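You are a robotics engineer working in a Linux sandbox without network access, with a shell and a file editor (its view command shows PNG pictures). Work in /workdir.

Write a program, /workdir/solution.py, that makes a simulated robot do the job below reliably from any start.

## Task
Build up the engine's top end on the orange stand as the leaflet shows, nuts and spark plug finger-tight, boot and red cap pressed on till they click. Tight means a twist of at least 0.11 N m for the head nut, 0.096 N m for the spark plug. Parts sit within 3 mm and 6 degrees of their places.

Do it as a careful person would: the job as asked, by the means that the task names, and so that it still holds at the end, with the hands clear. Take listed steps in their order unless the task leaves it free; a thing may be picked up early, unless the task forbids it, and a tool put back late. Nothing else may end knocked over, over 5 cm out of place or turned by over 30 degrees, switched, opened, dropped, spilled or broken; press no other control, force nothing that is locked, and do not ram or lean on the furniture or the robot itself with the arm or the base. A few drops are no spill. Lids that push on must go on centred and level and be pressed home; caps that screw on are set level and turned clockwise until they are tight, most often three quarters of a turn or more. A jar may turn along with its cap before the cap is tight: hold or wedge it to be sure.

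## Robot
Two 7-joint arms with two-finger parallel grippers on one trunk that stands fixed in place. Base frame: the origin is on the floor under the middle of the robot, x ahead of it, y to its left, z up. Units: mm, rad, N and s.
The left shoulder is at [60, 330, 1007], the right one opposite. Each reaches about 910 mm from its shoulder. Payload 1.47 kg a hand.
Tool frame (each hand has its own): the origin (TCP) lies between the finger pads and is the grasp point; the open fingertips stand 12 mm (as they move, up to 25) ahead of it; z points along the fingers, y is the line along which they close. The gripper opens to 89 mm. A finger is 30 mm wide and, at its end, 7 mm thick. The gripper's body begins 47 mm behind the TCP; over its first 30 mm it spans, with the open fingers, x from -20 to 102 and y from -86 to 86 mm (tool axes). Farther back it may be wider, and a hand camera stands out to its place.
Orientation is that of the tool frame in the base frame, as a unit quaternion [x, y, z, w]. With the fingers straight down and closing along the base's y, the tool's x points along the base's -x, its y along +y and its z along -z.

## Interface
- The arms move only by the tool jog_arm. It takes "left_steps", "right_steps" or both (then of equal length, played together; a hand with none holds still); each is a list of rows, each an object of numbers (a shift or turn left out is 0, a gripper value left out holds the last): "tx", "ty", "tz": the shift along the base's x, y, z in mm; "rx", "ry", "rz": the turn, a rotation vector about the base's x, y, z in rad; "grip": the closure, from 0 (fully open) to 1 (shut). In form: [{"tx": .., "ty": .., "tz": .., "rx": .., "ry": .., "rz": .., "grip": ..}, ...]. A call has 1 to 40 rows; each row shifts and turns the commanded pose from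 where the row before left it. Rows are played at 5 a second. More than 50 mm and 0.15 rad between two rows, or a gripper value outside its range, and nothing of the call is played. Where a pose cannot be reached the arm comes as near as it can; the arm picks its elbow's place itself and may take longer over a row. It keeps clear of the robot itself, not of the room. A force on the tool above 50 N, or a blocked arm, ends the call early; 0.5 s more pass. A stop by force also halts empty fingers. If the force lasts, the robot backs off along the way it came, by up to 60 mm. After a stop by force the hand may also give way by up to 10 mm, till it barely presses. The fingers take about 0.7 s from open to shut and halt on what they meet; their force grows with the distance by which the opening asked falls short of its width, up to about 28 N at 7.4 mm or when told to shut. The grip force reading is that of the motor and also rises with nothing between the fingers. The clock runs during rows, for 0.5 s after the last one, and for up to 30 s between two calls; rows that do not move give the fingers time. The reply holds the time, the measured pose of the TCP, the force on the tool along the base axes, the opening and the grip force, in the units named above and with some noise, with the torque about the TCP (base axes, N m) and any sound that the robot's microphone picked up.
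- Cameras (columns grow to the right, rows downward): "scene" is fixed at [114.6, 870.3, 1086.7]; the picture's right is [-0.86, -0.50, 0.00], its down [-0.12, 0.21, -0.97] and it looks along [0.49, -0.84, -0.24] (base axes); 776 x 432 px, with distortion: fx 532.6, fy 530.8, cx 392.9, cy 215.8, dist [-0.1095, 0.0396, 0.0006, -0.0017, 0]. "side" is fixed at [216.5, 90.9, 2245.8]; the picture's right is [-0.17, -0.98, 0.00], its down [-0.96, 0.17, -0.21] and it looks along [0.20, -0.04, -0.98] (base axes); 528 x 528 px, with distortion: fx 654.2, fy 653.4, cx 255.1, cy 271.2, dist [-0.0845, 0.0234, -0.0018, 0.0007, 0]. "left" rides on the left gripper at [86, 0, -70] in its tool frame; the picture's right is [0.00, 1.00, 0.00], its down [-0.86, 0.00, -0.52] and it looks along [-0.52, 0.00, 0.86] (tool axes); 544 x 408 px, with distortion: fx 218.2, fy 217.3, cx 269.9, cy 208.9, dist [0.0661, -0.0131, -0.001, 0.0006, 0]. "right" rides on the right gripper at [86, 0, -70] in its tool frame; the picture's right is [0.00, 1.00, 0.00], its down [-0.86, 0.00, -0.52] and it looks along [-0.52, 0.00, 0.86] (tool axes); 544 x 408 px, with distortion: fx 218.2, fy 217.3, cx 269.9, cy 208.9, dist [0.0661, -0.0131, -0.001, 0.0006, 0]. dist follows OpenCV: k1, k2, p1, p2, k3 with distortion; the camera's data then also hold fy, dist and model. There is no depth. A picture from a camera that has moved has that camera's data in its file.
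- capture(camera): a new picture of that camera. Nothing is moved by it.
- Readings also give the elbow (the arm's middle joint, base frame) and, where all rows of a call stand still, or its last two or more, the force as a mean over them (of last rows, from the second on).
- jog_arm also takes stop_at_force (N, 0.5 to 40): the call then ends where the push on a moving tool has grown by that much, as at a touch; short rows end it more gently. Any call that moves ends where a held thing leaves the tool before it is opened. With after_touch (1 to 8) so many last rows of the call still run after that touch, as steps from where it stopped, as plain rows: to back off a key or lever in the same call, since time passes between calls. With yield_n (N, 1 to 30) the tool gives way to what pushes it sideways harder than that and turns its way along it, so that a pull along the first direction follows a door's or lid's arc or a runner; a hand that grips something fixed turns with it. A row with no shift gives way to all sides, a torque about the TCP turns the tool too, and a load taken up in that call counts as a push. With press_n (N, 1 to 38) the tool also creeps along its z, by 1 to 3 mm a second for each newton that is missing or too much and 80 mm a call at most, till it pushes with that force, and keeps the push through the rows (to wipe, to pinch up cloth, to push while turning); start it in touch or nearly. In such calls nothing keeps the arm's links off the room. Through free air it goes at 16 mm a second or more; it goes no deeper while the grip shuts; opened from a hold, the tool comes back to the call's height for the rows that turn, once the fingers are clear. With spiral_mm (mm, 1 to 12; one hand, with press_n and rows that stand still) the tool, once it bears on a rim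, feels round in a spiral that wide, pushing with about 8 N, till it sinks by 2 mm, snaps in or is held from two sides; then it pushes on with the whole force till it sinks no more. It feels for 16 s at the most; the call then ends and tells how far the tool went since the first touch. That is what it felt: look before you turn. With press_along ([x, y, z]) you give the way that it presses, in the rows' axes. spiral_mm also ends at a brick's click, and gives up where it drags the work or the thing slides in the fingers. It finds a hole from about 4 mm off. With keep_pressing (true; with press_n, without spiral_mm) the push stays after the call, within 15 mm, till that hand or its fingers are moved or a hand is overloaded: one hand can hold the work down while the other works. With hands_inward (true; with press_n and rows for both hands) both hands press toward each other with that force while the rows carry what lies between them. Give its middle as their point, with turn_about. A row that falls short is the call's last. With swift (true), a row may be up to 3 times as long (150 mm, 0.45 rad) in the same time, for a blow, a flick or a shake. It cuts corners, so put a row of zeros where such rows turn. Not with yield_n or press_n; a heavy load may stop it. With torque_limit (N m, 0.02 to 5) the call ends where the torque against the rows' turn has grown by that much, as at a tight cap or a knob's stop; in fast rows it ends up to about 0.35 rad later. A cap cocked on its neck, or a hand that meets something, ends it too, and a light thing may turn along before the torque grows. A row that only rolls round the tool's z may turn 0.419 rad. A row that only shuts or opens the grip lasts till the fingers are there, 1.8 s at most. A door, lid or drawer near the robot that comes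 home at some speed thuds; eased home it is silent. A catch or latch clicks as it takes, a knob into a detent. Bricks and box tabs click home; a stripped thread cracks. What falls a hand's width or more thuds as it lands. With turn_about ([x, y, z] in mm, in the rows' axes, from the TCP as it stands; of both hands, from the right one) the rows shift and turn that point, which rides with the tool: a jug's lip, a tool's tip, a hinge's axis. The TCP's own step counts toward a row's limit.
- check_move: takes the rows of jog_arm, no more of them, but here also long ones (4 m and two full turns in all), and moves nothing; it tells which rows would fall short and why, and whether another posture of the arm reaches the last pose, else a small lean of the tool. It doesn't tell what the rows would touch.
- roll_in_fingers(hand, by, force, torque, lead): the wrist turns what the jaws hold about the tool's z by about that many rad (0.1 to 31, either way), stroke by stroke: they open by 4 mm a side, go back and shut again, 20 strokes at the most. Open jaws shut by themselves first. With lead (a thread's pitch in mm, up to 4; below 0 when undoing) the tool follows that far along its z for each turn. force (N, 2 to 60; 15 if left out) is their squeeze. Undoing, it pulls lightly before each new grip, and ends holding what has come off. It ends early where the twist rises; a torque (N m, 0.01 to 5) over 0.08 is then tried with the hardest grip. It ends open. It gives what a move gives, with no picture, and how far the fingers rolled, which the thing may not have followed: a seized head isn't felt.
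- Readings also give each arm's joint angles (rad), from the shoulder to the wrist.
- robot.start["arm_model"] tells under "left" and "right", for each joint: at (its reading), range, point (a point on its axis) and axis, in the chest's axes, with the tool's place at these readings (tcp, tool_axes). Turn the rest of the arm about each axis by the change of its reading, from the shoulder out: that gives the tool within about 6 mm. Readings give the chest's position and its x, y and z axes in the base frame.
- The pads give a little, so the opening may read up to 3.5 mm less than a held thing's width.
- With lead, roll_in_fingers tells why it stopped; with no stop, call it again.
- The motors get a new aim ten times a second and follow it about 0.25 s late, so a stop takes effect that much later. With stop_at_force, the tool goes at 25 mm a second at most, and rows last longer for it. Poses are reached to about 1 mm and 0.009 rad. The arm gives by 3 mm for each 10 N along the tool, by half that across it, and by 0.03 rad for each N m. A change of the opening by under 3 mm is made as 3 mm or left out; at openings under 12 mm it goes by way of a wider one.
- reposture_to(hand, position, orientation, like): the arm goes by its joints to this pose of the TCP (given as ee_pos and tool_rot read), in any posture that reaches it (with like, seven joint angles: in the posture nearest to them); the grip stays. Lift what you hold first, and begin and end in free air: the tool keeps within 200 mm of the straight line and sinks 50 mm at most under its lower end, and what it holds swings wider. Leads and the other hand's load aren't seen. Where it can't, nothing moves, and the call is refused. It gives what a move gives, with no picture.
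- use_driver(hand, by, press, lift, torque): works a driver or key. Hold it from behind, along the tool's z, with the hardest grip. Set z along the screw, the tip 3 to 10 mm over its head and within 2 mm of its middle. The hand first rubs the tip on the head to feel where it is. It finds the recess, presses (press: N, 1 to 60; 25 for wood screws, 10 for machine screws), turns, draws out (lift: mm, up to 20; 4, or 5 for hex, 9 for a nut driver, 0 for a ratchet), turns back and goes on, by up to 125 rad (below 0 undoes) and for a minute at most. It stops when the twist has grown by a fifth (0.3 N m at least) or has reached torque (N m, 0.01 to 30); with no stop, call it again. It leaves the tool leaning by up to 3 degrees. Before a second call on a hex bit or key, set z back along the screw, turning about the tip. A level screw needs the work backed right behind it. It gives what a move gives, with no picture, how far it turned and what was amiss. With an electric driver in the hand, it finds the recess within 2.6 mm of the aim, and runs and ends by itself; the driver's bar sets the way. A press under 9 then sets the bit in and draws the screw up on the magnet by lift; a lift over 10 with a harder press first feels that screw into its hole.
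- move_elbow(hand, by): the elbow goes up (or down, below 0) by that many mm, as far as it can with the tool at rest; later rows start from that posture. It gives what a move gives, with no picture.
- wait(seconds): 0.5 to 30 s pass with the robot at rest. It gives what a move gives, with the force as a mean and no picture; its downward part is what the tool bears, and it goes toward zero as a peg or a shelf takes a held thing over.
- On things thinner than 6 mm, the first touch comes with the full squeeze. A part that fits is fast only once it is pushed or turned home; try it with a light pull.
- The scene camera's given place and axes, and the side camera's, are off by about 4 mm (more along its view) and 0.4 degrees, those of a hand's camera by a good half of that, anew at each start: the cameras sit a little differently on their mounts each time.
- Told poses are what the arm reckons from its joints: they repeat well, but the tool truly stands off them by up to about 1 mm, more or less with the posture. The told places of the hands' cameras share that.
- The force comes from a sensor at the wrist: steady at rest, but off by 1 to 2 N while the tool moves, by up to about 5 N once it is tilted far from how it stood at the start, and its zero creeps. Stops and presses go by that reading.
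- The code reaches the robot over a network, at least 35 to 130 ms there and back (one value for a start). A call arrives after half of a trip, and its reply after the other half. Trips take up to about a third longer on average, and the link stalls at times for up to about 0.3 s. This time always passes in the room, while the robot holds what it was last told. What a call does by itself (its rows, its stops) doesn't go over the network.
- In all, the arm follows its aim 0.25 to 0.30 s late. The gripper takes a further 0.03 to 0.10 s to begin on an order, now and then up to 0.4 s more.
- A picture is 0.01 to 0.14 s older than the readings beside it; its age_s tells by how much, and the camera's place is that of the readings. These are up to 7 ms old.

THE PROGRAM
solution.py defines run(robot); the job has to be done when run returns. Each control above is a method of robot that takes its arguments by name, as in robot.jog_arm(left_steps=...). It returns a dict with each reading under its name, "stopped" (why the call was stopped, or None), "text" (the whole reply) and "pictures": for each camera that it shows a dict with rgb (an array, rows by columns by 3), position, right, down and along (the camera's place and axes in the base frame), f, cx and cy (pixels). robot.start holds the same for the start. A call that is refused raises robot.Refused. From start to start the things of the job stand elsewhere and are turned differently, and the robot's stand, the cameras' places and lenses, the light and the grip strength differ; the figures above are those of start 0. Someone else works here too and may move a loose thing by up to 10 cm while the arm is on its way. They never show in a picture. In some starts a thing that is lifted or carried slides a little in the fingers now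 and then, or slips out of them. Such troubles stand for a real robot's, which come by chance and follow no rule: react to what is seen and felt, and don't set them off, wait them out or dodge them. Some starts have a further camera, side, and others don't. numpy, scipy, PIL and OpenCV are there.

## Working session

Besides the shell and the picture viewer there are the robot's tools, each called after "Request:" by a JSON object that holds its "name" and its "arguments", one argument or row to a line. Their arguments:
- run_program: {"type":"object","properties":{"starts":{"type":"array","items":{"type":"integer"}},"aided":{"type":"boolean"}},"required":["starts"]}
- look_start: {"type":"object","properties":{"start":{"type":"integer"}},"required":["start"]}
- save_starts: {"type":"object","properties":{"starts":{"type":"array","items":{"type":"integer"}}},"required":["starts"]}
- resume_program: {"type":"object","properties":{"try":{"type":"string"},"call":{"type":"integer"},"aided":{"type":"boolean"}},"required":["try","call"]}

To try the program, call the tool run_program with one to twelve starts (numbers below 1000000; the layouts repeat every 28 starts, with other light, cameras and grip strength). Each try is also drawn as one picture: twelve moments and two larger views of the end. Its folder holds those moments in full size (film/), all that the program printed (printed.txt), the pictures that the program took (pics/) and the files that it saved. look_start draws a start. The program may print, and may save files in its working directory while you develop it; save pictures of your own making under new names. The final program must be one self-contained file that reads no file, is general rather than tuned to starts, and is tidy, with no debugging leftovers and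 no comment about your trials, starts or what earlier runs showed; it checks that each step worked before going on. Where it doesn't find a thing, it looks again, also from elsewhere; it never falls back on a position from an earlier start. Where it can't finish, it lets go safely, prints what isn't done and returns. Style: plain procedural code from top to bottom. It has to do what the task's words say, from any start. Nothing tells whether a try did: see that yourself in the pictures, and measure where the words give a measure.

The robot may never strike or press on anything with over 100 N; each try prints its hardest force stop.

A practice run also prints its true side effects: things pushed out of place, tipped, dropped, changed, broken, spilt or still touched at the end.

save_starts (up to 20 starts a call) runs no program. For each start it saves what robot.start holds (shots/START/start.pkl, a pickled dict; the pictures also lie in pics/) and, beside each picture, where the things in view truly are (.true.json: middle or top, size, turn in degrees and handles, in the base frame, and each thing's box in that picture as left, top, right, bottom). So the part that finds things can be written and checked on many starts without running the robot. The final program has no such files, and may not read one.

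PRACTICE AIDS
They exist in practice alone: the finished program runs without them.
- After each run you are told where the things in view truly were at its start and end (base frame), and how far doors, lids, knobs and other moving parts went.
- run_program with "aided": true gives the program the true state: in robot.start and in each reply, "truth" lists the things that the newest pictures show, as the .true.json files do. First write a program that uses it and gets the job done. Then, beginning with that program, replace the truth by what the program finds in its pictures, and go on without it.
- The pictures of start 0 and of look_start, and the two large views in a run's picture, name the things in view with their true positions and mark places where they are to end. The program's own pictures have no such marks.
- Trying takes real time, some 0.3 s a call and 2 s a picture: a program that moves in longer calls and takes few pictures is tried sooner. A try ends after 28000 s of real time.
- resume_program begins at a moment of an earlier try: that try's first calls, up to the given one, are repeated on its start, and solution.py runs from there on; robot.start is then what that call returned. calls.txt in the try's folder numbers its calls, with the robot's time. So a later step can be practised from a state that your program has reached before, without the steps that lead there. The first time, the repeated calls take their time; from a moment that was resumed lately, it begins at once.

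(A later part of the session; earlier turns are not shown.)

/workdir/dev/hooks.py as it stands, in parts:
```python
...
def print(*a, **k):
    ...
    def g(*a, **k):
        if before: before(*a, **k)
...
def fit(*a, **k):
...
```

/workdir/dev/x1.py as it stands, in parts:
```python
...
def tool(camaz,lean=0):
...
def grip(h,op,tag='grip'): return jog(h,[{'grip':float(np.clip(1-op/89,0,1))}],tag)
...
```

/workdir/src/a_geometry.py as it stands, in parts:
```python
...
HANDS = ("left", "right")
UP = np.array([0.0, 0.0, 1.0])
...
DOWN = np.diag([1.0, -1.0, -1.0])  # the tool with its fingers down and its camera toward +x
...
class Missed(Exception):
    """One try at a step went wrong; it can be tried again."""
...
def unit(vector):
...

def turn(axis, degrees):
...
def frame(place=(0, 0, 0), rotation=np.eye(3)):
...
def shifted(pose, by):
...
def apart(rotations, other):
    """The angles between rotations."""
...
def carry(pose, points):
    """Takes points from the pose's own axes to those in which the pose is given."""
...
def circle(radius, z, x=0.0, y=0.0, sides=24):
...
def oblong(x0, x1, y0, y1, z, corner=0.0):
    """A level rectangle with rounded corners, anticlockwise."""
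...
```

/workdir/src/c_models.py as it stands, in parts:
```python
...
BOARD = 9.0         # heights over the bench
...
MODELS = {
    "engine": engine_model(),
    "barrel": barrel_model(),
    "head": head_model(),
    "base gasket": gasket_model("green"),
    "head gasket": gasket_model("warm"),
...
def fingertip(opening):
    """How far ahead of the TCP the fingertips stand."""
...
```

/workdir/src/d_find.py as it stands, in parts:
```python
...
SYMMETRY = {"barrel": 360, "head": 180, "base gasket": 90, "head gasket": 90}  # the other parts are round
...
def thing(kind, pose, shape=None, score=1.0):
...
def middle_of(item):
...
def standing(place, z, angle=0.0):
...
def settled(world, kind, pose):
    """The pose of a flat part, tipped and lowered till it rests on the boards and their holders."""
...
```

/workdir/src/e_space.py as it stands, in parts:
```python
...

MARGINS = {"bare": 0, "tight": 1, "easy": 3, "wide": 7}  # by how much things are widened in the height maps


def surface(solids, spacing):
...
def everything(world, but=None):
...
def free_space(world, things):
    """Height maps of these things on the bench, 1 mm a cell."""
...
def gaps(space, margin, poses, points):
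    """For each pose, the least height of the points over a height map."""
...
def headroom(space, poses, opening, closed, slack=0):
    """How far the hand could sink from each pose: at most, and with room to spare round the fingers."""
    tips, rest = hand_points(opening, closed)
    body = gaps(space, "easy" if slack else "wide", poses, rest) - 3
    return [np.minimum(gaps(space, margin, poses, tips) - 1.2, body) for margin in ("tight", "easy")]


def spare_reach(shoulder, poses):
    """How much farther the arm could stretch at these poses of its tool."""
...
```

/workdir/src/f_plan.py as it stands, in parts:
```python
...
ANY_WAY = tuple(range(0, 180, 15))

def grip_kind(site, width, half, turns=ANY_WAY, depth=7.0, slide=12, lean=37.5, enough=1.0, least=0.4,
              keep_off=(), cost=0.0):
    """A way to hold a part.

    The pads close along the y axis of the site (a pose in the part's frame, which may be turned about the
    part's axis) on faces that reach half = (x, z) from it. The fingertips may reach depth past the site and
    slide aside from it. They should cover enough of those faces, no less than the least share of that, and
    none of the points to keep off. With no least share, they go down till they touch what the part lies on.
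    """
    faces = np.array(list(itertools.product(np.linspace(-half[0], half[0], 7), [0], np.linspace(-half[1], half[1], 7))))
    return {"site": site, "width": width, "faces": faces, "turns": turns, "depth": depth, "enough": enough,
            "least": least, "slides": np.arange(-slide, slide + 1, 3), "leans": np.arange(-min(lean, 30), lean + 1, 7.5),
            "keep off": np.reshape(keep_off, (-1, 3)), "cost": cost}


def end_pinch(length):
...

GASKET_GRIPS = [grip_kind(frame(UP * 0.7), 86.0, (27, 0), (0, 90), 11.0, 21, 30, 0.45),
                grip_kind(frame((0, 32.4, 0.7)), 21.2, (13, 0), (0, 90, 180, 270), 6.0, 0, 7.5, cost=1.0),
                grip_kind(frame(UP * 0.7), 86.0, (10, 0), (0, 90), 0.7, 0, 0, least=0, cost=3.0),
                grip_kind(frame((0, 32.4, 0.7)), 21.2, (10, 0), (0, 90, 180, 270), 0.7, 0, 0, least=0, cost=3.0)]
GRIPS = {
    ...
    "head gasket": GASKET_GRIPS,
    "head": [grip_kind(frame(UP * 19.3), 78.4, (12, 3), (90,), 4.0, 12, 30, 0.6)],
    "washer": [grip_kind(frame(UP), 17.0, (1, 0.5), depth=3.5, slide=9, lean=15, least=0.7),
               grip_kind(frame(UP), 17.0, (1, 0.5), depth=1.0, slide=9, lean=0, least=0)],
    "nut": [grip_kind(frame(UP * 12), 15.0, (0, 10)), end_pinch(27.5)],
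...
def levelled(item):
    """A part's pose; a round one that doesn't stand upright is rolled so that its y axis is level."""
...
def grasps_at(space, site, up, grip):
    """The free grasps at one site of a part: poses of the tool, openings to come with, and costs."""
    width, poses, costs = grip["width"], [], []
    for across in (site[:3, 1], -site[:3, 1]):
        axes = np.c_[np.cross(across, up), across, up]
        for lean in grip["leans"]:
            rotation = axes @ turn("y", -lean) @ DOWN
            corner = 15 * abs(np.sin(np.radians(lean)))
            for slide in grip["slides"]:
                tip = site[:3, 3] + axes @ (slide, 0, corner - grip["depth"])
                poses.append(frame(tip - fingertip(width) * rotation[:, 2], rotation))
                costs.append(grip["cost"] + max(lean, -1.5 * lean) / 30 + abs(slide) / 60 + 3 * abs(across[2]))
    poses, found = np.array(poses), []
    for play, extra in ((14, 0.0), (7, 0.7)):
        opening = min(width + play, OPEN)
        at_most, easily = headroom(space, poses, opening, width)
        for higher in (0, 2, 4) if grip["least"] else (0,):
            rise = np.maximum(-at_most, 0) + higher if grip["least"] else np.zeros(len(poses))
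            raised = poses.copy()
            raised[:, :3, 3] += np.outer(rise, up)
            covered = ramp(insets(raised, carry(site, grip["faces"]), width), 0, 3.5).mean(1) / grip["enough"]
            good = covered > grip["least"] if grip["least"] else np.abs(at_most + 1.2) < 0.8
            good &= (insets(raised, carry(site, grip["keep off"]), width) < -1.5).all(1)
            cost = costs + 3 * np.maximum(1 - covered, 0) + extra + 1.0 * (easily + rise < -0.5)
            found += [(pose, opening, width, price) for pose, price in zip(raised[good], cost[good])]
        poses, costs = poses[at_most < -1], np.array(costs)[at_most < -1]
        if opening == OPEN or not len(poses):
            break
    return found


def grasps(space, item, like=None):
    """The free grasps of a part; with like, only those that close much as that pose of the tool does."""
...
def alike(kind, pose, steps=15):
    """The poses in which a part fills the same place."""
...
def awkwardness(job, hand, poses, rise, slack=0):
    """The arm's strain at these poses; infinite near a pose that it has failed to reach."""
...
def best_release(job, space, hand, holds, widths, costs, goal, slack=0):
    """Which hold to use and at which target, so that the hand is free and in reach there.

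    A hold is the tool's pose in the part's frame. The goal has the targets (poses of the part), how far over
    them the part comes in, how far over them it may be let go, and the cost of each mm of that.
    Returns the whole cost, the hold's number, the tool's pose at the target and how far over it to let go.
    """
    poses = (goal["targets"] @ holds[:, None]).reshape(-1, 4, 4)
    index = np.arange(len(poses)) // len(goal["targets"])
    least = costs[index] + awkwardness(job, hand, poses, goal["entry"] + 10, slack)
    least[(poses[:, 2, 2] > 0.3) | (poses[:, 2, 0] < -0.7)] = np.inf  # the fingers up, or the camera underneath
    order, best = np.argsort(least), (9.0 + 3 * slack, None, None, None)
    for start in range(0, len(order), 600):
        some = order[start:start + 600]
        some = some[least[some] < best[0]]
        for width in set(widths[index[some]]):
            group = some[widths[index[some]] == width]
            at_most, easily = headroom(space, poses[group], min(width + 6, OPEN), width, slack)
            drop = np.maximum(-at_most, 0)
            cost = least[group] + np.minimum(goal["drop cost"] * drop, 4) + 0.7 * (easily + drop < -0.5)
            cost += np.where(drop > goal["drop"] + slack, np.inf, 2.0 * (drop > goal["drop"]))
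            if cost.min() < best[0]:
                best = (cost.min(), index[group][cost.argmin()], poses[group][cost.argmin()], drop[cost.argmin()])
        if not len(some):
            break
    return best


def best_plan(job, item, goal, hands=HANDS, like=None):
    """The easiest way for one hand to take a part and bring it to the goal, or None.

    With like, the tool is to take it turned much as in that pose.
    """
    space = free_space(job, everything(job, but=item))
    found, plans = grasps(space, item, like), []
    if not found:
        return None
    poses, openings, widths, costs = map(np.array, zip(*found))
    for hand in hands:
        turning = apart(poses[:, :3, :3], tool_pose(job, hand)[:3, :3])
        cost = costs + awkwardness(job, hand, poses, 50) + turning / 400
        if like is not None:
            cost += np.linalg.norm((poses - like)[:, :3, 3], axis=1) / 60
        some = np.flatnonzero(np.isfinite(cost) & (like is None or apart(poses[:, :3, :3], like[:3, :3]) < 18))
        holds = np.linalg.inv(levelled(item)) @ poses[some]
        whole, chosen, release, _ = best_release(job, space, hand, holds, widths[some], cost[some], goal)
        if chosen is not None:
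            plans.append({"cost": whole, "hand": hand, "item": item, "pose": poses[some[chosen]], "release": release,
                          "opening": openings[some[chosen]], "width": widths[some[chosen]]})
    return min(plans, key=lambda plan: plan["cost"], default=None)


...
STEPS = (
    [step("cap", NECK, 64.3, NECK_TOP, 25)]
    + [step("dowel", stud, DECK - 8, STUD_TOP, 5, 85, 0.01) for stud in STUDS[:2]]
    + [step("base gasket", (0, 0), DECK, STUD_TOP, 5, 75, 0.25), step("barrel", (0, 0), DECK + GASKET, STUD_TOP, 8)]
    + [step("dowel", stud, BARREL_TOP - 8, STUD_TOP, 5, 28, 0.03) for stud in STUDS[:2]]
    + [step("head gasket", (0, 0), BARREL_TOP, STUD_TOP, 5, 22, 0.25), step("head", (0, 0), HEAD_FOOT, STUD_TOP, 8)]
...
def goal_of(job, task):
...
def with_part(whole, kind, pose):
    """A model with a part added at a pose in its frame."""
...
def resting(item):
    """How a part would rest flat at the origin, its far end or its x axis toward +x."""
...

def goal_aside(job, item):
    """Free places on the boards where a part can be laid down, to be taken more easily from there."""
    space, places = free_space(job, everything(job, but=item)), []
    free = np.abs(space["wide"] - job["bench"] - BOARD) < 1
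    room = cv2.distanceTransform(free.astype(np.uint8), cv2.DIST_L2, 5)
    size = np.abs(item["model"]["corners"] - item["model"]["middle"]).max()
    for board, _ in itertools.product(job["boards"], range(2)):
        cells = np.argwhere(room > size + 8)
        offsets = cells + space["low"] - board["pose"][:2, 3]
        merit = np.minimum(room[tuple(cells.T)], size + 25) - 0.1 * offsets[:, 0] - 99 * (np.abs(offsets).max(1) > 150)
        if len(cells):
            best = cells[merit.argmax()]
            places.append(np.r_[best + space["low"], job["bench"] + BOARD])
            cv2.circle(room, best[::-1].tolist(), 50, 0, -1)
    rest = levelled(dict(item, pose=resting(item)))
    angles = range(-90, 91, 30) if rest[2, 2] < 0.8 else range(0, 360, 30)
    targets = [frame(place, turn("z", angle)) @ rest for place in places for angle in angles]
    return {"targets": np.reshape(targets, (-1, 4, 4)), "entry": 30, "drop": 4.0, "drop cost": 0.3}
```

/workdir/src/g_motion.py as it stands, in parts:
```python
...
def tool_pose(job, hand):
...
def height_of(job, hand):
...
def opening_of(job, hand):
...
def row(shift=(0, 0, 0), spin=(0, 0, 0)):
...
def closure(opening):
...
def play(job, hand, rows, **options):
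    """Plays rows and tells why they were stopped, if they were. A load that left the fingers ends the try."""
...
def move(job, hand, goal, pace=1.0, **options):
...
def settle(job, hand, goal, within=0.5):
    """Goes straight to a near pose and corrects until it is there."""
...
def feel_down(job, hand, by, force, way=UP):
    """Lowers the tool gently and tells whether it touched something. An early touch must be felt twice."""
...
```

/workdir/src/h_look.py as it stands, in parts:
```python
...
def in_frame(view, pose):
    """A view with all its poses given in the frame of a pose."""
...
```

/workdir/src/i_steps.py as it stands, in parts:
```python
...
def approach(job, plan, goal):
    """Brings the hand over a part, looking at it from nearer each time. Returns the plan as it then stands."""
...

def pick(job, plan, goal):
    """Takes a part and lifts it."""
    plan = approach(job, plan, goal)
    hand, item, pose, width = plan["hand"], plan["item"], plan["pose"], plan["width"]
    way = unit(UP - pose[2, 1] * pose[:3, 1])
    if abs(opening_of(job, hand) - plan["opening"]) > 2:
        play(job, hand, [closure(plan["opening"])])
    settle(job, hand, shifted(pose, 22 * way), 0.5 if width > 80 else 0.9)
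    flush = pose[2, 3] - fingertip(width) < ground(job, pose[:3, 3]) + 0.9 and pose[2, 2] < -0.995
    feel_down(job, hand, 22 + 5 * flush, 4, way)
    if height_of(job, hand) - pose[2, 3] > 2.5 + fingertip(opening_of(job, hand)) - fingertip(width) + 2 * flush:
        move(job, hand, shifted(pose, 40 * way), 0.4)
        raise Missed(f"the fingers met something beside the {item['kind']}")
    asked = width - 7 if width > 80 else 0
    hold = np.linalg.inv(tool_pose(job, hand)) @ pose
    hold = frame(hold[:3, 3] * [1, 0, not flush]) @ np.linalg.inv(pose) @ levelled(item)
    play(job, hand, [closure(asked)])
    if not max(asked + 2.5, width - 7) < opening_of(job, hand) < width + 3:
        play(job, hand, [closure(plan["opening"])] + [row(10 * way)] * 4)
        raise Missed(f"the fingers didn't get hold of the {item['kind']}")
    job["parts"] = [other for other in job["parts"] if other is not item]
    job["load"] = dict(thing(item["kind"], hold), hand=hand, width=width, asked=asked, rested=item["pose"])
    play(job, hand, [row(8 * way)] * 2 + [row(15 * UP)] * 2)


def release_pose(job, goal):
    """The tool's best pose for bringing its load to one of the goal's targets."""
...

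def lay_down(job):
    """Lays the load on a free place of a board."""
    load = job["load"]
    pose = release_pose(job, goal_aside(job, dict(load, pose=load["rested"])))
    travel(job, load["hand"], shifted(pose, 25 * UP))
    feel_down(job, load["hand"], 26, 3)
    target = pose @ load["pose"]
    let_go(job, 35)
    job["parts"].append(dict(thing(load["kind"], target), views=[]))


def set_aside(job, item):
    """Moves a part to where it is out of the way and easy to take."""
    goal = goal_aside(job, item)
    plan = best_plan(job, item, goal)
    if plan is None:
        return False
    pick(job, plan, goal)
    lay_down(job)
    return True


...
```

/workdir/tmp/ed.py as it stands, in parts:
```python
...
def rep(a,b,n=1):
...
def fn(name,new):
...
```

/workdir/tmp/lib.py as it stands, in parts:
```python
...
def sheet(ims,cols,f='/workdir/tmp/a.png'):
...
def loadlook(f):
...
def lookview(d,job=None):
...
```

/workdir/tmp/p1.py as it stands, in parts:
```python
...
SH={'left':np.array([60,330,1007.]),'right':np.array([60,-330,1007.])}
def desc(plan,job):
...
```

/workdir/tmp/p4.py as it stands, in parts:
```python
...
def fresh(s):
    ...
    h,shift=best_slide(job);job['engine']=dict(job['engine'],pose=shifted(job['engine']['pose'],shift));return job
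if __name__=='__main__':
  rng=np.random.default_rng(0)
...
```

```bash
cd /workdir/tmp; export OMP_NUM_THREADS=1; cat > p5.py <<'E'
from p4 import *
def at(s,n,sett=True):
    job=fresh(s)
    for task in STEPS[:n]:
        its=[i for i in job['parts'] if i['kind']==task['kind']];job['parts']=[i for i in job['parts'] if i is not its[0]]
        job['engine']=dict(job['engine'],model=with_part(job['engine']['model'],task['kind'],task['tight']))
    it=[i for i in job['parts'] if i['kind']==STEPS[n]['kind']][0]
    if sett and it['kind'] in SYMMETRY:
        ps=settled(job,it['kind'],it['pose'])
        if apart(ps[:3,:3],it['pose'][:3,:3])<3: it['pose']=ps
    return job,it
def why(job,it,task):
    sp=free_space(job,everything(job,it));G=grasps(sp,it);goal=goal_of(job,task);o=[]
    for w in sorted({g[2] for g in G}):
        P=np.array([g[0] for g in G if g[2]==w]);C=np.array([g[3] for g in G if g[2]==w]);x='w%d n%d c%.1f'%(w,len(P),C.min())
        for h in HANDS:
            ok=np.isfinite(awkwardness(job,h,P,50))
            if not ok.any(): x+=' %s none(spare %.0f)'%(h[0],spare_reach(SH[h],P).max());continue
            R=(goal['targets']@(np.linalg.inv(levelled(it))@P[ok])[:,None]).reshape(-1,4,4);ok2=np.isfinite(awkwardness(job,h,R,goal['entry']+10))
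            x+=' %s %d rel %d(spare %.0f)'%(h[0],ok.sum(),ok2.sum(),spare_reach(SH[h],R).max())
            if ok2.any(): x+=' drop%.1f'%(-headroom(sp,R[ok2],min(w+6,89),w)[0].max())
        o.append(x)
    return ' ; '.join(o)
def pic(job,it,r=110):
    sp=free_space(job,everything(job,it));c=np.rint(it['pose'][:2,3]-job['low']).astype(int);H=np.pad(sp['bare'],r,mode='edge')[c[0]:c[0]+2*r,c[1]:c[1]+2*r]
    im=cv2.applyColorMap(np.clip((H-job['bench'])*8,0,255).astype(np.uint8),cv2.COLORMAP_JET);im=cv2.resize(im,None,fx=1.5,fy=1.5,interpolation=0)
    P=carry(it['pose'],oblong(-43,43,-43,43,0,10));Q=((P[:,:2]-it['pose'][:2,3]+r)[:,::-1]*1.5).astype(np.int32);cv2.polylines(im,[Q],True,(255,255,255));cv2.circle(im,(int(r*1.5),)*2,40,(255,255,255))
    for q,p in list(zip(Q,P))[1::4]: cv2.putText(im,'%.0f'%(p[2]-job['bench']),tuple(q.tolist()),0,.5,(255,255,255))
    return im
if __name__=='__main__':
    ims=[]
    for a in sys.argv[1:]:
        s,n=map(int,a.split(':'));job,it=at(s,n);print(a,it['kind'],it['pose'][:3,3].round(),why(job,it,STEPS[n]));ims.append(pic(job,it));cv2.putText(ims[-1],a,(3,14),0,.5,(255,255,255))
    sheet(ims,4)
E
python p5.py 5:8 10:8 26:8 5:7 25:7 26:7 10:7 3:3 15:3 22:3 21:3 23:3
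```

```text
5:8 head [ 813. -111.  749.] w78 n102 c0.0 l none(spare -91) r none(spare 3)
10:8 head [749. -66. 750.] w78 n102 c0.0 l none(spare -21) r 15 rel 0(spare 13)
26:8 head [755. -97. 749.] w78 n102 c0.0 l none(spare -31) r 32 rel 0(spare -40)
5:7 head gasket [ 784. -336.  750.] w21 n12 c2.6 l none(spare -256) r 4 rel 0(spare 1) ; w86 n26 c1.3 l none(spare -249) r 2 rel 0(spare -23)
25:7 head gasket [ 782. -233.  751.] w21 n20 c3.7 l none(spare -202) r none(spare -9) ; w86 n44 c1.4 l none(spare -232) r none(spare 2)
26:7 head gasket [ 740. -242.  753.] 
10:7 head gasket [ 714. -227.  756.] w21 n9 c6.5 l none(spare -83) r 7 rel 0(spare -18) ; w86 n61 c0.5 l none(spare -71) r 29 rel 4(spare 26) drop6.0
3:3 base gasket [592. 500. 748.] w21 n12 c6.5 l 12 rel 36(spare 101) drop42.2 r none(spare -266) ; w86 n8 c2.8 l 8 rel 23(spare 117) drop1.2 r none(spare -250)
15:3 base gasket [566. 351. 755.] w21 n14 c6.5 l 10 rel 40(spare 146) drop42.2 r none(spare -72) ; w86 n32 c2.0 l 17 rel 63(spare 233) drop1.2 r none(spare -103)
22:3 base gasket [650. 589. 748.] w21 n14 c2.9 l 14 rel 49(spare 119) drop42.2 r none(spare -388) ; w86 n10 c2.4 l 10 rel 26(spare 158) drop1.2 r none(spare -333)
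21:3 base gasket [570. 375. 754.] w21 n12 c6.5 l 8 rel 24(spare 101) drop42.2 r none(spare -101) ; w86 n84 c1.5 l 43 rel 91(spare 207) drop1.2 r none(spare -77)
23:3 base gasket [690. 456. 753.] w21 n24 c1.6 l 22 rel 74(spare 117) drop42.2 r none(spare -259) ; w86 n2 c6.5 l 2 rel 6(spare 74) drop1.2 r none(spare -268)
```

View /workdir/tmp/a.png

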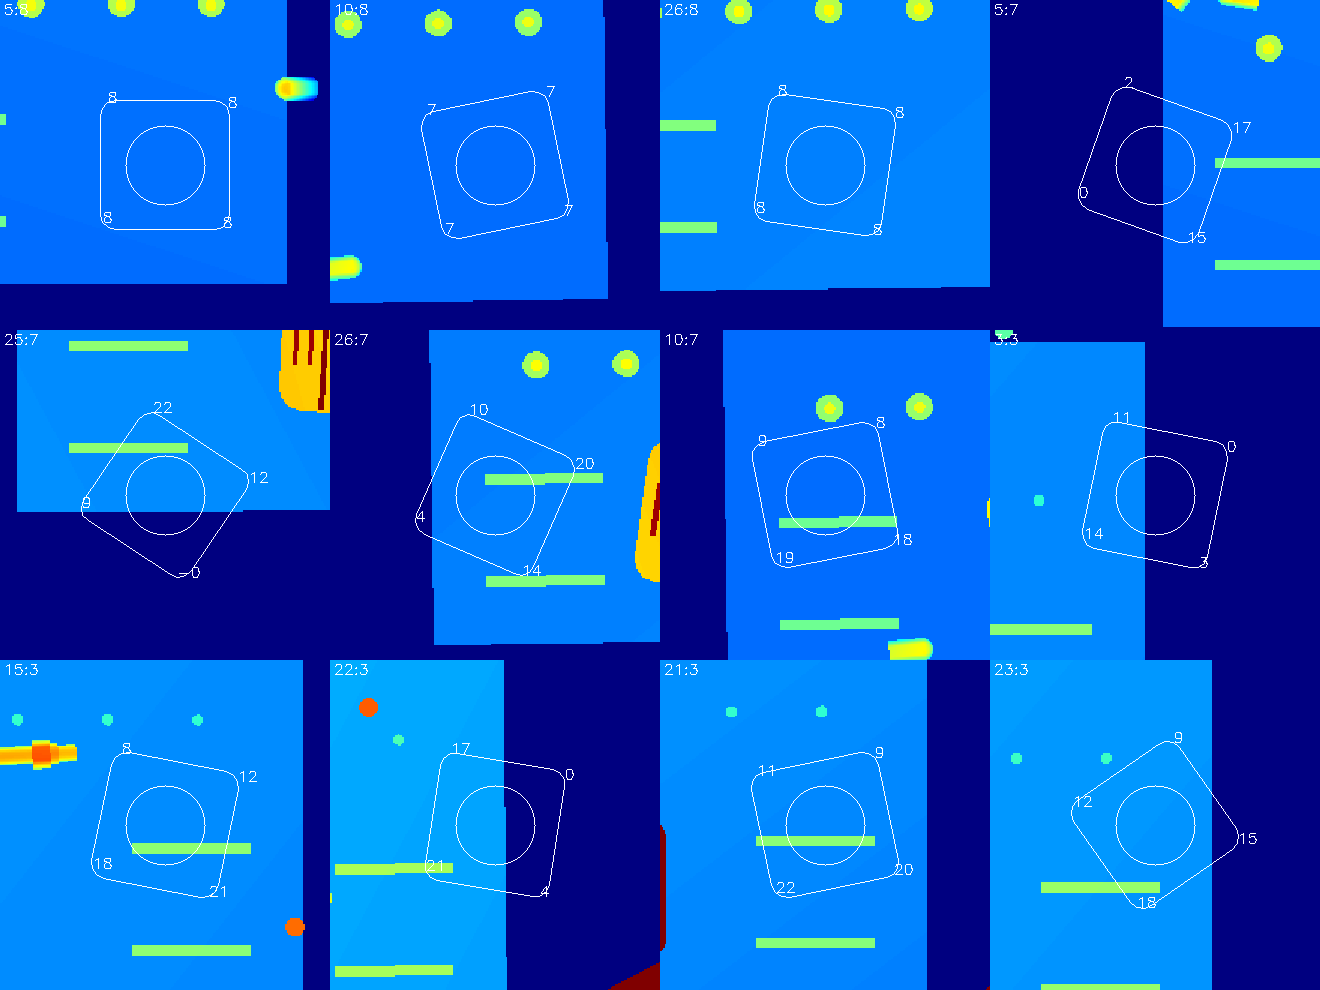

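```bash
cd /workdir/tmp; export OMP_NUM_THREADS=1; cat > e5.py <<'E'
from ed import *
fn('grip_kind','''
def grip_kind(site, width, half, turns=ANY_WAY, depth=7.0, slide=12, lean=37.5, enough=1.0, least=0.4,
              thin=False, keep_off=(), cost=0.0):
    """A way to hold a part.

    The pads close along the y axis of the site (a pose in the part's frame, which may be turned about the
    part's axis) on faces that reach half = (x, z) from it. The fingertips may reach depth past the site and
    slide aside from it. They should cover enough of those faces, no less than the least share of that, and
    none of the points to keep off. For a thin part they may go down till they touch what it lies on.
    """
    faces = np.array(list(itertools.product(np.linspace(-half[0], half[0], 7), [0], np.linspace(-half[1], half[1], 7))))
    return {"site": site, "width": width, "faces": faces, "turns": turns, "depth": depth, "enough": enough,
            "least": least, "thin": thin, "keep off": np.reshape(keep_off, (-1, 3)), "cost": cost,
            "slides": np.arange(-slide, slide + 1, 3), "leans": np.arange(-min(lean, 30), lean + 1, 7.5)}
''')
rep('''GASKET_GRIPS = [grip_kind(frame(UP * 0.7), 86.0, (27, 0), (0, 90), 11.0, 21, 30, 0.45),
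                grip_kind(frame((0, 32.4, 0.7)), 21.2, (13, 0), (0, 90, 180, 270), 6.0, 0, 7.5, cost=1.0),
                grip_kind(frame(UP * 0.7), 86.0, (10, 0), (0, 90), 0.7, 0, 0, least=0, cost=3.0),
                grip_kind(frame((0, 32.4, 0.7)), 21.2, (10, 0), (0, 90, 180, 270), 0.7, 0, 0, least=0, cost=3.0)]''',
'''GASKET_GRIPS = [grip_kind(frame(UP * 0.7), 86.0, (30, 0), (0, 90), 11.0, 27, 45, 0.42, thin=True),
                grip_kind(frame((0, 32.4, 0.7)), 21.2, (13, 0), (0, 90, 180, 270), 6.0, 0, 7.5, thin=True, cost=1.0)]''')
rep('''(90,), 4.0, 12, 30, 0.6)''','''(90,), 4.0, 12, 45, 0.6)''')
rep('''depth=3.5, slide=9, lean=15, least=0.7),
               grip_kind(frame(UP), 17.0, (1, 0.5), depth=1.0, slide=9, lean=0, least=0)],''','''depth=3.5, slide=9, lean=15, least=0.7, thin=True)],''')
rep('''poses of the tool, openings to come with, and costs."""''','''poses of the tool, openings, widths, touches and costs."""''')
rep('''        for higher in (0, 2, 4) if grip["least"] else (0,):
            rise = np.maximum(-at_most, 0) + higher if grip["least"] else np.zeros(len(poses))
''','''        for higher in (0, 2, 4, -CLEARANCE)[:3 + grip["thin"]]:
            rise, touching = np.maximum(-at_most, 0) + higher, higher < 0
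''')
rep('''            good = covered > grip["least"] if grip["least"] else np.abs(at_most + 1.2) < 0.8
''','''            good = (covered > 0.15) & (at_most < 0) if touching else covered > grip["least"]
''')
rep('''+ extra + 1.0 * (easily + rise < -0.5)
            found += [(pose, opening, width, price) for''','''+ extra + 1.0 * (easily + rise < -0.5) + 0.7 * touching
            found += [(pose, opening, width, touching, price) for''')
rep('''gaps(space, margin, poses, tips) - 1.2, body)''','''gaps(space, margin, poses, tips) - CLEARANCE, body)''')
rep('''are widened in the height maps
''','''are widened in the height maps
CLEARANCE = 1.2  # under the fingertips
''')
rep('poses, openings, widths, costs = map(np.array, zip(*found))','poses, openings, widths, touches, costs = map(np.array, zip(*found))')
rep('''            plans.append({"cost": whole, "hand": hand, "item": item, "pose": poses[some[chosen]], "release": release,
                          "opening": openings[some[chosen]], "width": widths[some[chosen]]})''',
'''            best = some[chosen]
            plans.append({"cost": whole, "hand": hand, "item": item, "pose": poses[best], "release": release,
                          "opening": openings[best], "width": widths[best], "touching": touches[best]})''')
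rep('''    order, best = np.argsort(least), (9.0 + 3 * slack, None, None, None)''','''    order, best = np.argsort(least), (11.0 + 3 * slack, None, None, None)''')
fn('goal_aside','''
def free_places(job, size, but=None):
    """Some places on each board that have so much room round them, the nearer ones first."""
    space, places = free_space(job, everything(job, but)), []
    free = np.abs(space["wide"] - job["bench"] - BOARD) < 1
    room = cv2.distanceTransform(free.astype(np.uint8), cv2.DIST_L2, 5)
    for _, board in itertools.product(range(3), job["boards"]):
        cells = np.argwhere(room > size)
        offsets = cells + space["low"] - board["pose"][:2, 3]
        cells = cells[np.abs(offsets).max(1) < 150]
        if len(cells):
            best = cells[(np.minimum(room[tuple(cells.T)], size + 17) - 0.1 * cells[:, 0]).argmax()]
            places.append(np.r_[best + space["low"], job["bench"] + BOARD])
            cv2.circle(room, best[::-1].tolist(), 60, 0, -1)
    return places


def goal_aside(job, item):
    """Free places on the boards where a part can be laid down."""
    size = np.abs(item["model"]["corners"] - item["model"]["middle"]).max()
    rest = levelled(dict(item, pose=resting(item)))
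    angles = range(-90, 91, 30) if rest[2, 2] < 0.8 else range(0, 360, 30)
    targets = [frame(place, turn("z", angle)) @ rest for place in free_places(job, size + 6, item) for angle in angles]
    return {"targets": np.reshape(targets, (-1, 4, 4)), "entry": 30, "drop": 4.0, "drop cost": 0.3}


def plan_aside(job, item, onward=None):
    """A plan and a goal for laying a part aside; if it can be done, to where it can be taken on to the onward goal."""
    goal = goal_aside(job, item)
    left = dict(job, parts=[other for other in job["parts"] if other is not item])
    for _ in range(12 if onward else 0):
        plan = best_plan(job, item, goal)
        if plan is None:
            break
        target = plan["release"] @ np.linalg.inv(plan["pose"]) @ levelled(item)
        alike_ones = np.array([np.abs(alike(item["kind"], other) - target).max((1, 2)).min() < 0.1
                               for other in goal["targets"]])
        if best_plan(left, dict(item, pose=target), onward):
            return plan, dict(goal, targets=goal["targets"][alike_ones])
        goal = dict(goal, targets=goal["targets"][~alike_ones])
    goal = goal_aside(job, item)
    return best_plan(job, item, goal), goal
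''')
fn('pick','''
def pick(job, plan, goal):
    """Takes a part and lifts it."""
    plan = approach(job, plan, goal)
    hand, item, pose, width = plan["hand"], plan["item"], plan["pose"], plan["width"]
    way = unit(UP - pose[2, 1] * pose[:3, 1])
    if abs(opening_of(job, hand) - plan["opening"]) > 2:
        play(job, hand, [closure(plan["opening"])])
    settle(job, hand, shifted(pose, 22 * way), 0.5 if width > 80 else 0.9)
    touched = feel_down(job, hand, (tool_pose(job, hand) - pose)[:3, 3] @ way + 4 * plan["touching"], 4, way)
    if touched and height_of(job, hand) - pose[2, 3] > 3 + fingertip(opening_of(job, hand)) - fingertip(width):
        move(job, hand, shifted(pose, 40 * way), 0.4)
        raise Missed(f"the fingers met something beside the {item['kind']}")
    hold = frame((np.linalg.inv(tool_pose(job, hand)) @ pose)[:3, 3] * [1, 0, 1]) @ np.linalg.inv(pose) @ levelled(item)
    asked = width - 5 if plan["touching"] else width - 7 if width > 80 else 0
    play(job, hand, [row(-2.5 * way), row()] * bool(touched and plan["touching"]) + [closure(asked)])
    if not max(asked + 2.5, width - 7) < opening_of(job, hand) < width + 3:
        play(job, hand, [closure(plan["opening"])] + [row(10 * way)] * 4)
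        raise Missed(f"the fingers didn't get hold of the {item['kind']}")
    job["parts"] = [other for other in job["parts"] if other is not item]
    job["load"] = dict(thing(item["kind"], hold), hand=hand, width=width, asked=asked, rested=item["pose"])
    play(job, hand, [row(8 * way)] * 2 + [row(15 * UP)] * 2)
''')
rep('''def lay_down(job):
    """Lays the load on a free place of a board."""
    load = job["load"]
    pose = release_pose(job, goal_aside(job, dict(load, pose=load["rested"])))''','''def lay_down(job, goal=None):
    """Lays the load on a free place of a board."""
    load = job["load"]
    pose = release_pose(job, goal or goal_aside(job, dict(load, pose=load["rested"])))''')
fn('set_aside','''
def set_aside(job, item, onward=None):
    """Moves a part to where it is out of the way and easy to take."""
    plan, goal = plan_aside(job, item, onward)
    if plan is None:
        return False
    pick(job, plan, goal)
    lay_down(job, goal)
    return True
''')
E
python e5.py; time (python p4.py 0 1 2 3 4 5 6 7 8 9 10 11 12 13 > pa.txt 2>&1 &  python p4.py 14 15 16 17 18 19 20 21 22 23 25 26 27 > pb.txt 2>&1; wait); cat pa.txt pb.txt | grep ' .* '
```

```text
1 head gasket 3,6,3,3
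2 head gasket 5,5,5,5
3 base gasket 7,8,5,5 | head gasket 4,5,4,4r
5 base gasket 5,5,5,5 | head gasket 6,7,6,6 | head -
8 head gasket 5r,5r,5r,5r
10 base gasket 3,5,3,2 | head gasket 6,6,6,6 | head -
11 base gasket 5,5,5,5 | head gasket 5,5,5,5
12 base gasket 4,4,5,4
13 base gasket 4,5,5,3
14 head gasket 4r,4r,4r,4r
15 base gasket 4,5,5,5
19 base gasket 5,5r,4,5
20 head gasket 3r,4r,3r,3r
21 base gasket 5,5,4,4
22 base gasket 6,5,7,5 | head gasket 6,6,6,6
23 base gasket 4,4,5,4 | head gasket 5,6r,5,5
25 head gasket 7,7,7,5
26 head gasket -,-,-,- | head -
real	0m26.332s
user	0m45.944s
sys	0m1.407s
```

```bash
cd /workdir/tmp; export OMP_NUM_THREADS=1; sed -i 's/C=np.array(\[g\[3\]/C=np.array([g[4]/' p5.py; cat > p6.py <<'E'
from p5 import *
job,it=at(26,7);print(why(job,it,STEPS[7]));print([(c['kind'],carry(c['pose'],c['model']['corners']).min(0).round(),carry(c['pose'],c['model']['corners']).max(0).round()) for c in job['clutter']],it['pose'],job['bench'])
for s in (5,10,26):
    job,it=at(s,8);print(why(job,it,STEPS[8]));t=time.time();pl,g=plan_aside(job,it,goal_of(job,STEPS[8]));print(desc(pl,job),len(g['targets']),g['targets'][0][:3,3],time.time()-t)
    it['pose']=g['targets'][0];print(desc(best_plan(job,it,goal_of(job,STEPS[8])),job))
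E
python p6.py
```

```text
w21 n4 c5.7 l none(spare -222) r none(spare -10) ; w86 n18 c4.5 l none(spare -167) r 2 rel 0(spare -45)
[('rag', array([780., 555., 741.]), array([944., 751., 801.])), ('leaflet', array([887., -71., 741.]), array([1089.,  400., 1011.]))] [[  -0.91   -0.4     0.02  740.31]
 [   0.4    -0.91   -0.15 -241.69]
 [   0.08   -0.13    0.99  753.02]
 [   0.      0.      0.      1.  ]] 741.069924639898
w78 n102 c0.0 l none(spare -91) r none(spare 3)
NONE 36 [777.   303.   750.29] 0.4477355480194092
NONE
w78 n102 c0.0 l none(spare -21) r 15 rel 0(spare 13)
NONE 12 [587.   379.   751.14] 0.1388702392578125
l c0.2 ln0/0 tw-95/26
w78 n102 c0.0 l none(spare -31) r 32 rel 0(spare -40)
r c1.1 ln8/8 tw-26/-51 2 [731.   -63.   750.07] 0.37305235862731934
l c2.7 ln15/15 tw0/-68
```

```bash
cd /workdir/tmp; export OMP_NUM_THREADS=1; cat > e6.py <<'E'
from ed import *
rep('''(90,), 4.0, 12, 45, 0.6)''','''(90,), 4.0, 12, 45, 0.6, 0.2)''')
fn('free_places','''
def free_places(job, size, inside, but=None):
    """Some places so far inside the boards that have so much room round them, the nearer ones first."""
    space, places = free_space(job, everything(job, but)), []
    room = cv2.distanceTransform((space["wide"] < job["bench"] + BOARD + 1).astype(np.uint8), cv2.DIST_L2, 5)
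    for _, board in itertools.product(range(3), job["boards"]):
        cells = np.argwhere(room > size)
        offsets = (cells + space["low"] - board["pose"][:2, 3]) @ board["pose"][:2, :2]
        cells = cells[np.abs(offsets).max(1) < 150 - inside]
        if len(cells):
            best = cells[(np.minimum(room[tuple(cells.T)], size + 17) - 0.1 * cells[:, 0]).argmax()]
            places.append(np.r_[best + space["low"], job["bench"] + BOARD])
            cv2.circle(room, best[::-1].tolist(), 60, 0, -1)
    return places
''')
rep('''    targets = [frame(place, turn("z", angle)) @ rest for place in free_places(job, size + 6, item) for angle in angles]
''','''    places = free_places(job, size + 6, 10 if item["kind"].endswith("gasket") else 30, item)
    targets = [frame(place, turn("z", angle)) @ rest for place in places for angle in angles]
''')
E
python e6.py; cat > p6.py <<'E'
from p5 import *
for s,n in ((26,7),(5,7),(25,7),(5,8),(10,8),(26,8),(23,4),(5,3)):
    job,it=at(s,n);print(s,n,why(job,it,STEPS[n]),desc(best_plan(job,it,goal_of(job,STEPS[n])),job));t=time.time();pl,g=plan_aside(job,it,goal_of(job,STEPS[n]));print('   ',desc(pl,job),len(g['targets']),g['targets'][0][:3,3],round(time.time()-t,1),end=' -> ')
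    it['pose']=g['targets'][0];print(desc(best_plan(job,it,goal_of(job,STEPS[n])),job))
E
python p6.py
```

```text
26 7 w21 n4 c5.7 l none(spare -222) r none(spare -10) ; w86 n18 c4.5 l none(spare -167) r 2 rel 0(spare -45) NONE
    NONE 48 [546.   549.   750.07] 0.6 -> l c3.0 ln8/8 tw-25/22
5 7 w21 n32 c2.6 l none(spare -241) r 4 rel 4(spare 23) drop4.4 ; w86 n212 c1.1 l none(spare -212) r 51 rel 56(spare 134) drop2.7 r c6.1 ln26/15 tw72/-31
    NONE 36 [601.   361.   750.29] 0.6 -> l c4.0 ln0/0 tw-3/25
25 7 w21 n29 c3.7 l none(spare -201) r none(spare -9) ; w86 n311 c1.2 l none(spare -77) r 75 rel 150(spare 154) drop3.1 r c6.6 ln15/23 tw-41/41
    r c5.3 ln19/23 tw48/61 4 [ 502.   -322.    749.01] 0.5 -> r c2.2 ln0/0 tw61/41
5 8 w78 n230 c0.0 l none(spare -12) r 22 rel 22(spare 127) drop-14.1 r c2.8 ln22/23 tw-16/-31
    r c2.8 ln22/23 tw-16/13 2 [ 786.   -114.    750.29] 0.4 -> r c2.2 ln15/15 tw13/-31
10 8 w78 n230 c0.0 l 20 rel 20(spare 237) drop-14.1 r 47 rel 23(spare 109) drop-14.1 r c2.8 ln22/22 tw-9/-29
    r c0.9 ln7/7 tw-9/9 2 [735.   -77.   751.14] 0.6 -> r c2.8 ln23/23 tw9/-29
26 8 w78 n230 c0.0 l 20 rel 20(spare 119) drop-14.1 r 88 rel 3(spare 14) drop-14.1 l c3.8 ln30/30 tw23/-68
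    r c0.9 ln8/8 tw-26/8 2 [731.   -63.   750.07] 0.4 -> l c4.9 ln38/38 tw60/-68
23 4 w27 n105 c0.0 l 3 rel 3(spare 66) drop-7.7 r none(spare -162) l c1.6 ln15/15 tw11/111
    l c1.6 ln15/15 tw11/-4 1 [571.   333.   748.35] 0.3 -> l c0.0 ln0/0 tw-3/110
5 3 w21 n58 c1.4 l none(spare 2) r none(spare -291) ; w86 n1597 c0.0 l 136 rel 375(spare 216) drop15.5 r none(spare -215) l c5.1 ln15/15 tw-6/25
    l c2.6 ln7/8 tw-6/-9 4 [602.   421.   750.29] 0.3 -> l c4.0 ln0/0 tw-9/-64
```

```bash
cd /workdir/tmp; export OMP_NUM_THREADS=1; cat > e7.py <<'E'
from ed import *
rep('''def free_places(job, size, inside, but=None):
    """Some places so far inside the boards that have so much room round them, the nearer ones first."""
    space, places = free_space(job, everything(job, but)), []''','''def free_places(job, things, size, inside):
    """Some places so far inside the boards that have so much room to these things, the nearer ones first."""
    space, places = free_space(job, things), []''')
fn('goal_aside','''
def goal_aside(job, item):
    """Free places on the boards where a part can be laid down. A gasket may lie on a holder or over an edge."""
    kind, rest = item["kind"], levelled(dict(item, pose=resting(item)))
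    size = np.abs(item["model"]["corners"] - item["model"]["middle"]).max() + 6
    angles = range(-90, 91, 30) if rest[2, 2] < 0.8 else range(0, 360, 30)
    if kind.endswith("gasket"):
        places = free_places(job, [other for other in everything(job, item) if other["kind"] != "board"], size, 10)
        targets = [settled(job, kind, standing(place, 0, angle)) for place in places for angle in angles]
    else:
        places = free_places(job, everything(job, item), size, 30)
        targets = [frame(place, turn("z", angle)) @ rest for place in places for angle in angles]
    return {"targets": np.reshape(targets, (-1, 4, 4)), "entry": 30, "drop": 4.0, "drop cost": 0.3}
''')
E
python e7.py; cat > p6.py <<'E'
from p5 import *
for s,n in ((26,7),(5,7),(25,7),(22,7)):
  for mode in (0,1):
    job,it=at(s,n)
    if mode: it['pose']=settled(job,it['kind'],it['pose'])
    print(s,n,why(job,it,STEPS[n]),desc(best_plan(job,it,goal_of(job,STEPS[n])),job));t=time.time();pl,g=plan_aside(job,it,goal_of(job,STEPS[n]));print('   ',desc(pl,job),len(g['targets']),g['targets'][0][:3,3],round(time.time()-t,1),end=' -> ')
    it['pose']=g['targets'][0];print(desc(best_plan(job,it,goal_of(job,STEPS[n])),job))
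job,it=at(26,7);print(np.unique(goal_aside(job,it)['targets'][:,:2,3],axis=0).tolist(),[(i['kind'],middle_of(i).round()[:2].tolist()) for i in job['parts'] if i['pose'][1,3]<0],[b['pose'][:2,3] for b in job['boards']])
E
python p6.py
```

```text
26 7 w21 n4 c5.7 l none(spare -222) r none(spare -10) ; w86 n18 c4.5 l none(spare -167) r 2 rel 0(spare -45) NONE
    r c5.0 ln4/-5 tw59/-34 4 [545.    -2.   747.93] 0.8 -> l c2.3 ln7/0 tw33/21
26 7 w21 n4 c5.0 l none(spare -218) r none(spare -22) ; w86 n270 c1.8 l none(spare -19) r 166 rel 43(spare 93) drop3.1 r c6.6 ln18/23 tw-32/-32
    r c1.9 ln4/7 tw-31/94 4 [546.  -78.  750.1] 0.8 -> l c1.6 ln6/0 tw-19/-67
5 7 w21 n32 c2.6 l none(spare -241) r 4 rel 4(spare 23) drop4.4 ; w86 n212 c1.1 l none(spare -212) r 51 rel 56(spare 134) drop2.7 r c6.1 ln26/15 tw72/-31
    r c4.4 ln18/12 tw69/-78 4 [ 601.   -131.    750.21] 0.8 -> l c1.6 ln6/0 tw-19/25
5 7 w21 n32 c2.6 l none(spare -241) r 4 rel 4(spare 23) drop4.4 ; w86 n212 c1.1 l none(spare -211) r 51 rel 56(spare 134) drop2.7 r c6.1 ln26/15 tw72/-31
    r c4.4 ln18/12 tw69/-78 4 [ 601.   -131.    750.21] 0.8 -> l c1.6 ln6/0 tw-19/25
25 7 w21 n29 c3.7 l none(spare -201) r none(spare -9) ; w86 n311 c1.2 l none(spare -77) r 75 rel 150(spare 154) drop3.1 r c6.6 ln15/23 tw-41/41
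    r c5.4 ln19/16 tw48/91 4 [501.   -55.   747.77] 0.6 -> l c1.9 ln8/0 tw-18/97
25 7 w21 n29 c3.7 l none(spare -201) r none(spare -9) ; w86 n309 c1.3 l none(spare -77) r 75 rel 150(spare 154) drop3.3 r c6.6 ln14/23 tw-40/41
    r c5.5 ln19/16 tw48/91 4 [501.   -55.   747.77] 0.7 -> l c1.9 ln8/0 tw-18/97
22 7 w21 n26 c1.7 l none(spare -65) r 26 rel 0(spare -55) ; w86 n522 c0.2 l 5 rel 10(spare 255) drop9.2 r 522 rel 63(spare 67) drop3.6 r c5.8 ln23/30 tw-102/-32
    r c0.8 ln7/9 tw77/74 4 [ 499.   -230.    745.56] 0.7 -> l c2.2 ln-9/0 tw-39/21
22 7 w21 n26 c1.7 l none(spare -65) r 26 rel 0(spare -55) ; w86 n522 c0.2 l 5 rel 10(spare 255) drop9.2 r 522 rel 63(spare 67) drop3.6 r c5.8 ln23/30 tw-102/-32
    r c0.8 ln7/9 tw77/74 4 [ 499.   -230.    745.56] 1.0 -> l c2.2 ln-9/0 tw-39/21
[[545.0, -2.0], [546.0, -78.0], [546.0, 549.0], [547.0, -153.0], [548.0, 437.0], [570.0, 493.0]] [('head', [755.0, -97.0]), ('head gasket', [740.0, -242.0]), ('nut', [618.0, -245.0]), ('nut', [592.0, -307.0]), ('nut', [578.0, -251.0]), ('washer', [652.0, -155.0]), ('washer', [651.0, -95.0]), ('washer', [653.0, -215.0]), ('washer', [650.0, -35.0])] [array([688.32, 420.29]), array([ 686.76, -134.58])]
```

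```bash
cd /workdir/tmp; export OMP_NUM_THREADS=1; cat > l2.py <<'E'
from lib import *
L=[]
for f in sorted(glob.glob('/workdir/runs/017_start4/look*.pkl'))[60:130]:
    d=loadlook(f);job=d['job']
    if d['why'][-1]=='line_up' and job['load']['kind'] in('nut','plug'):
        ld=job['load'];m=MODELS[ld['kind']];v=lookview(d);tool=d['shot']['own'][0]['pose'];v=in_frame(v,tool)
        r=[fit(m,g,[v],[.3,.2,.3,.3,1,.3],spans=(4,3,2,2))[1] for g in (ld['pose'],ld['pose']@frame(2*m['middle'],DOWN))]
        r2=[fit(m,g,[v],[2,.2,2,3,6,3],spans=(6,4,3,2,2))[1] for g in (ld['pose'],ld['pose']@frame(2*m['middle'],DOWN))]
        print(f[-7:-4],ld['kind'],np.array(r),np.array(r2),'lean %.0f'%np.degrees(np.arccos(-tool[2,2])),'camera up %.2f'%tool[2,0]);L.append(str(int(f[-7:-4])))
open('args','w').write(' '.join(L))
E
python l2.py; python v.py 017_start4 h28 $(cat args)
```

```text
080 nut [0.5  0.14] [0.61 0.24] lean 90 camera up 1.00
085 nut [0.55 0.17] [0.64 0.23] lean 90 camera up 1.00
092 nut [0.58 0.15] [0.61 0.22] lean 90 camera up 1.00
109 nut [0.61 0.21] [0.68 0.2 ] lean 90 camera up 1.00
125 plug [0.   0.03] [0.02 0.06] lean 90 camera up -1.00
126 plug [0.11 0.06] [0.12 0.08] lean 31 camera up 0.51
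127 plug [0.02 0.  ] [0.01 0.03] lean 90 camera up -1.00
```

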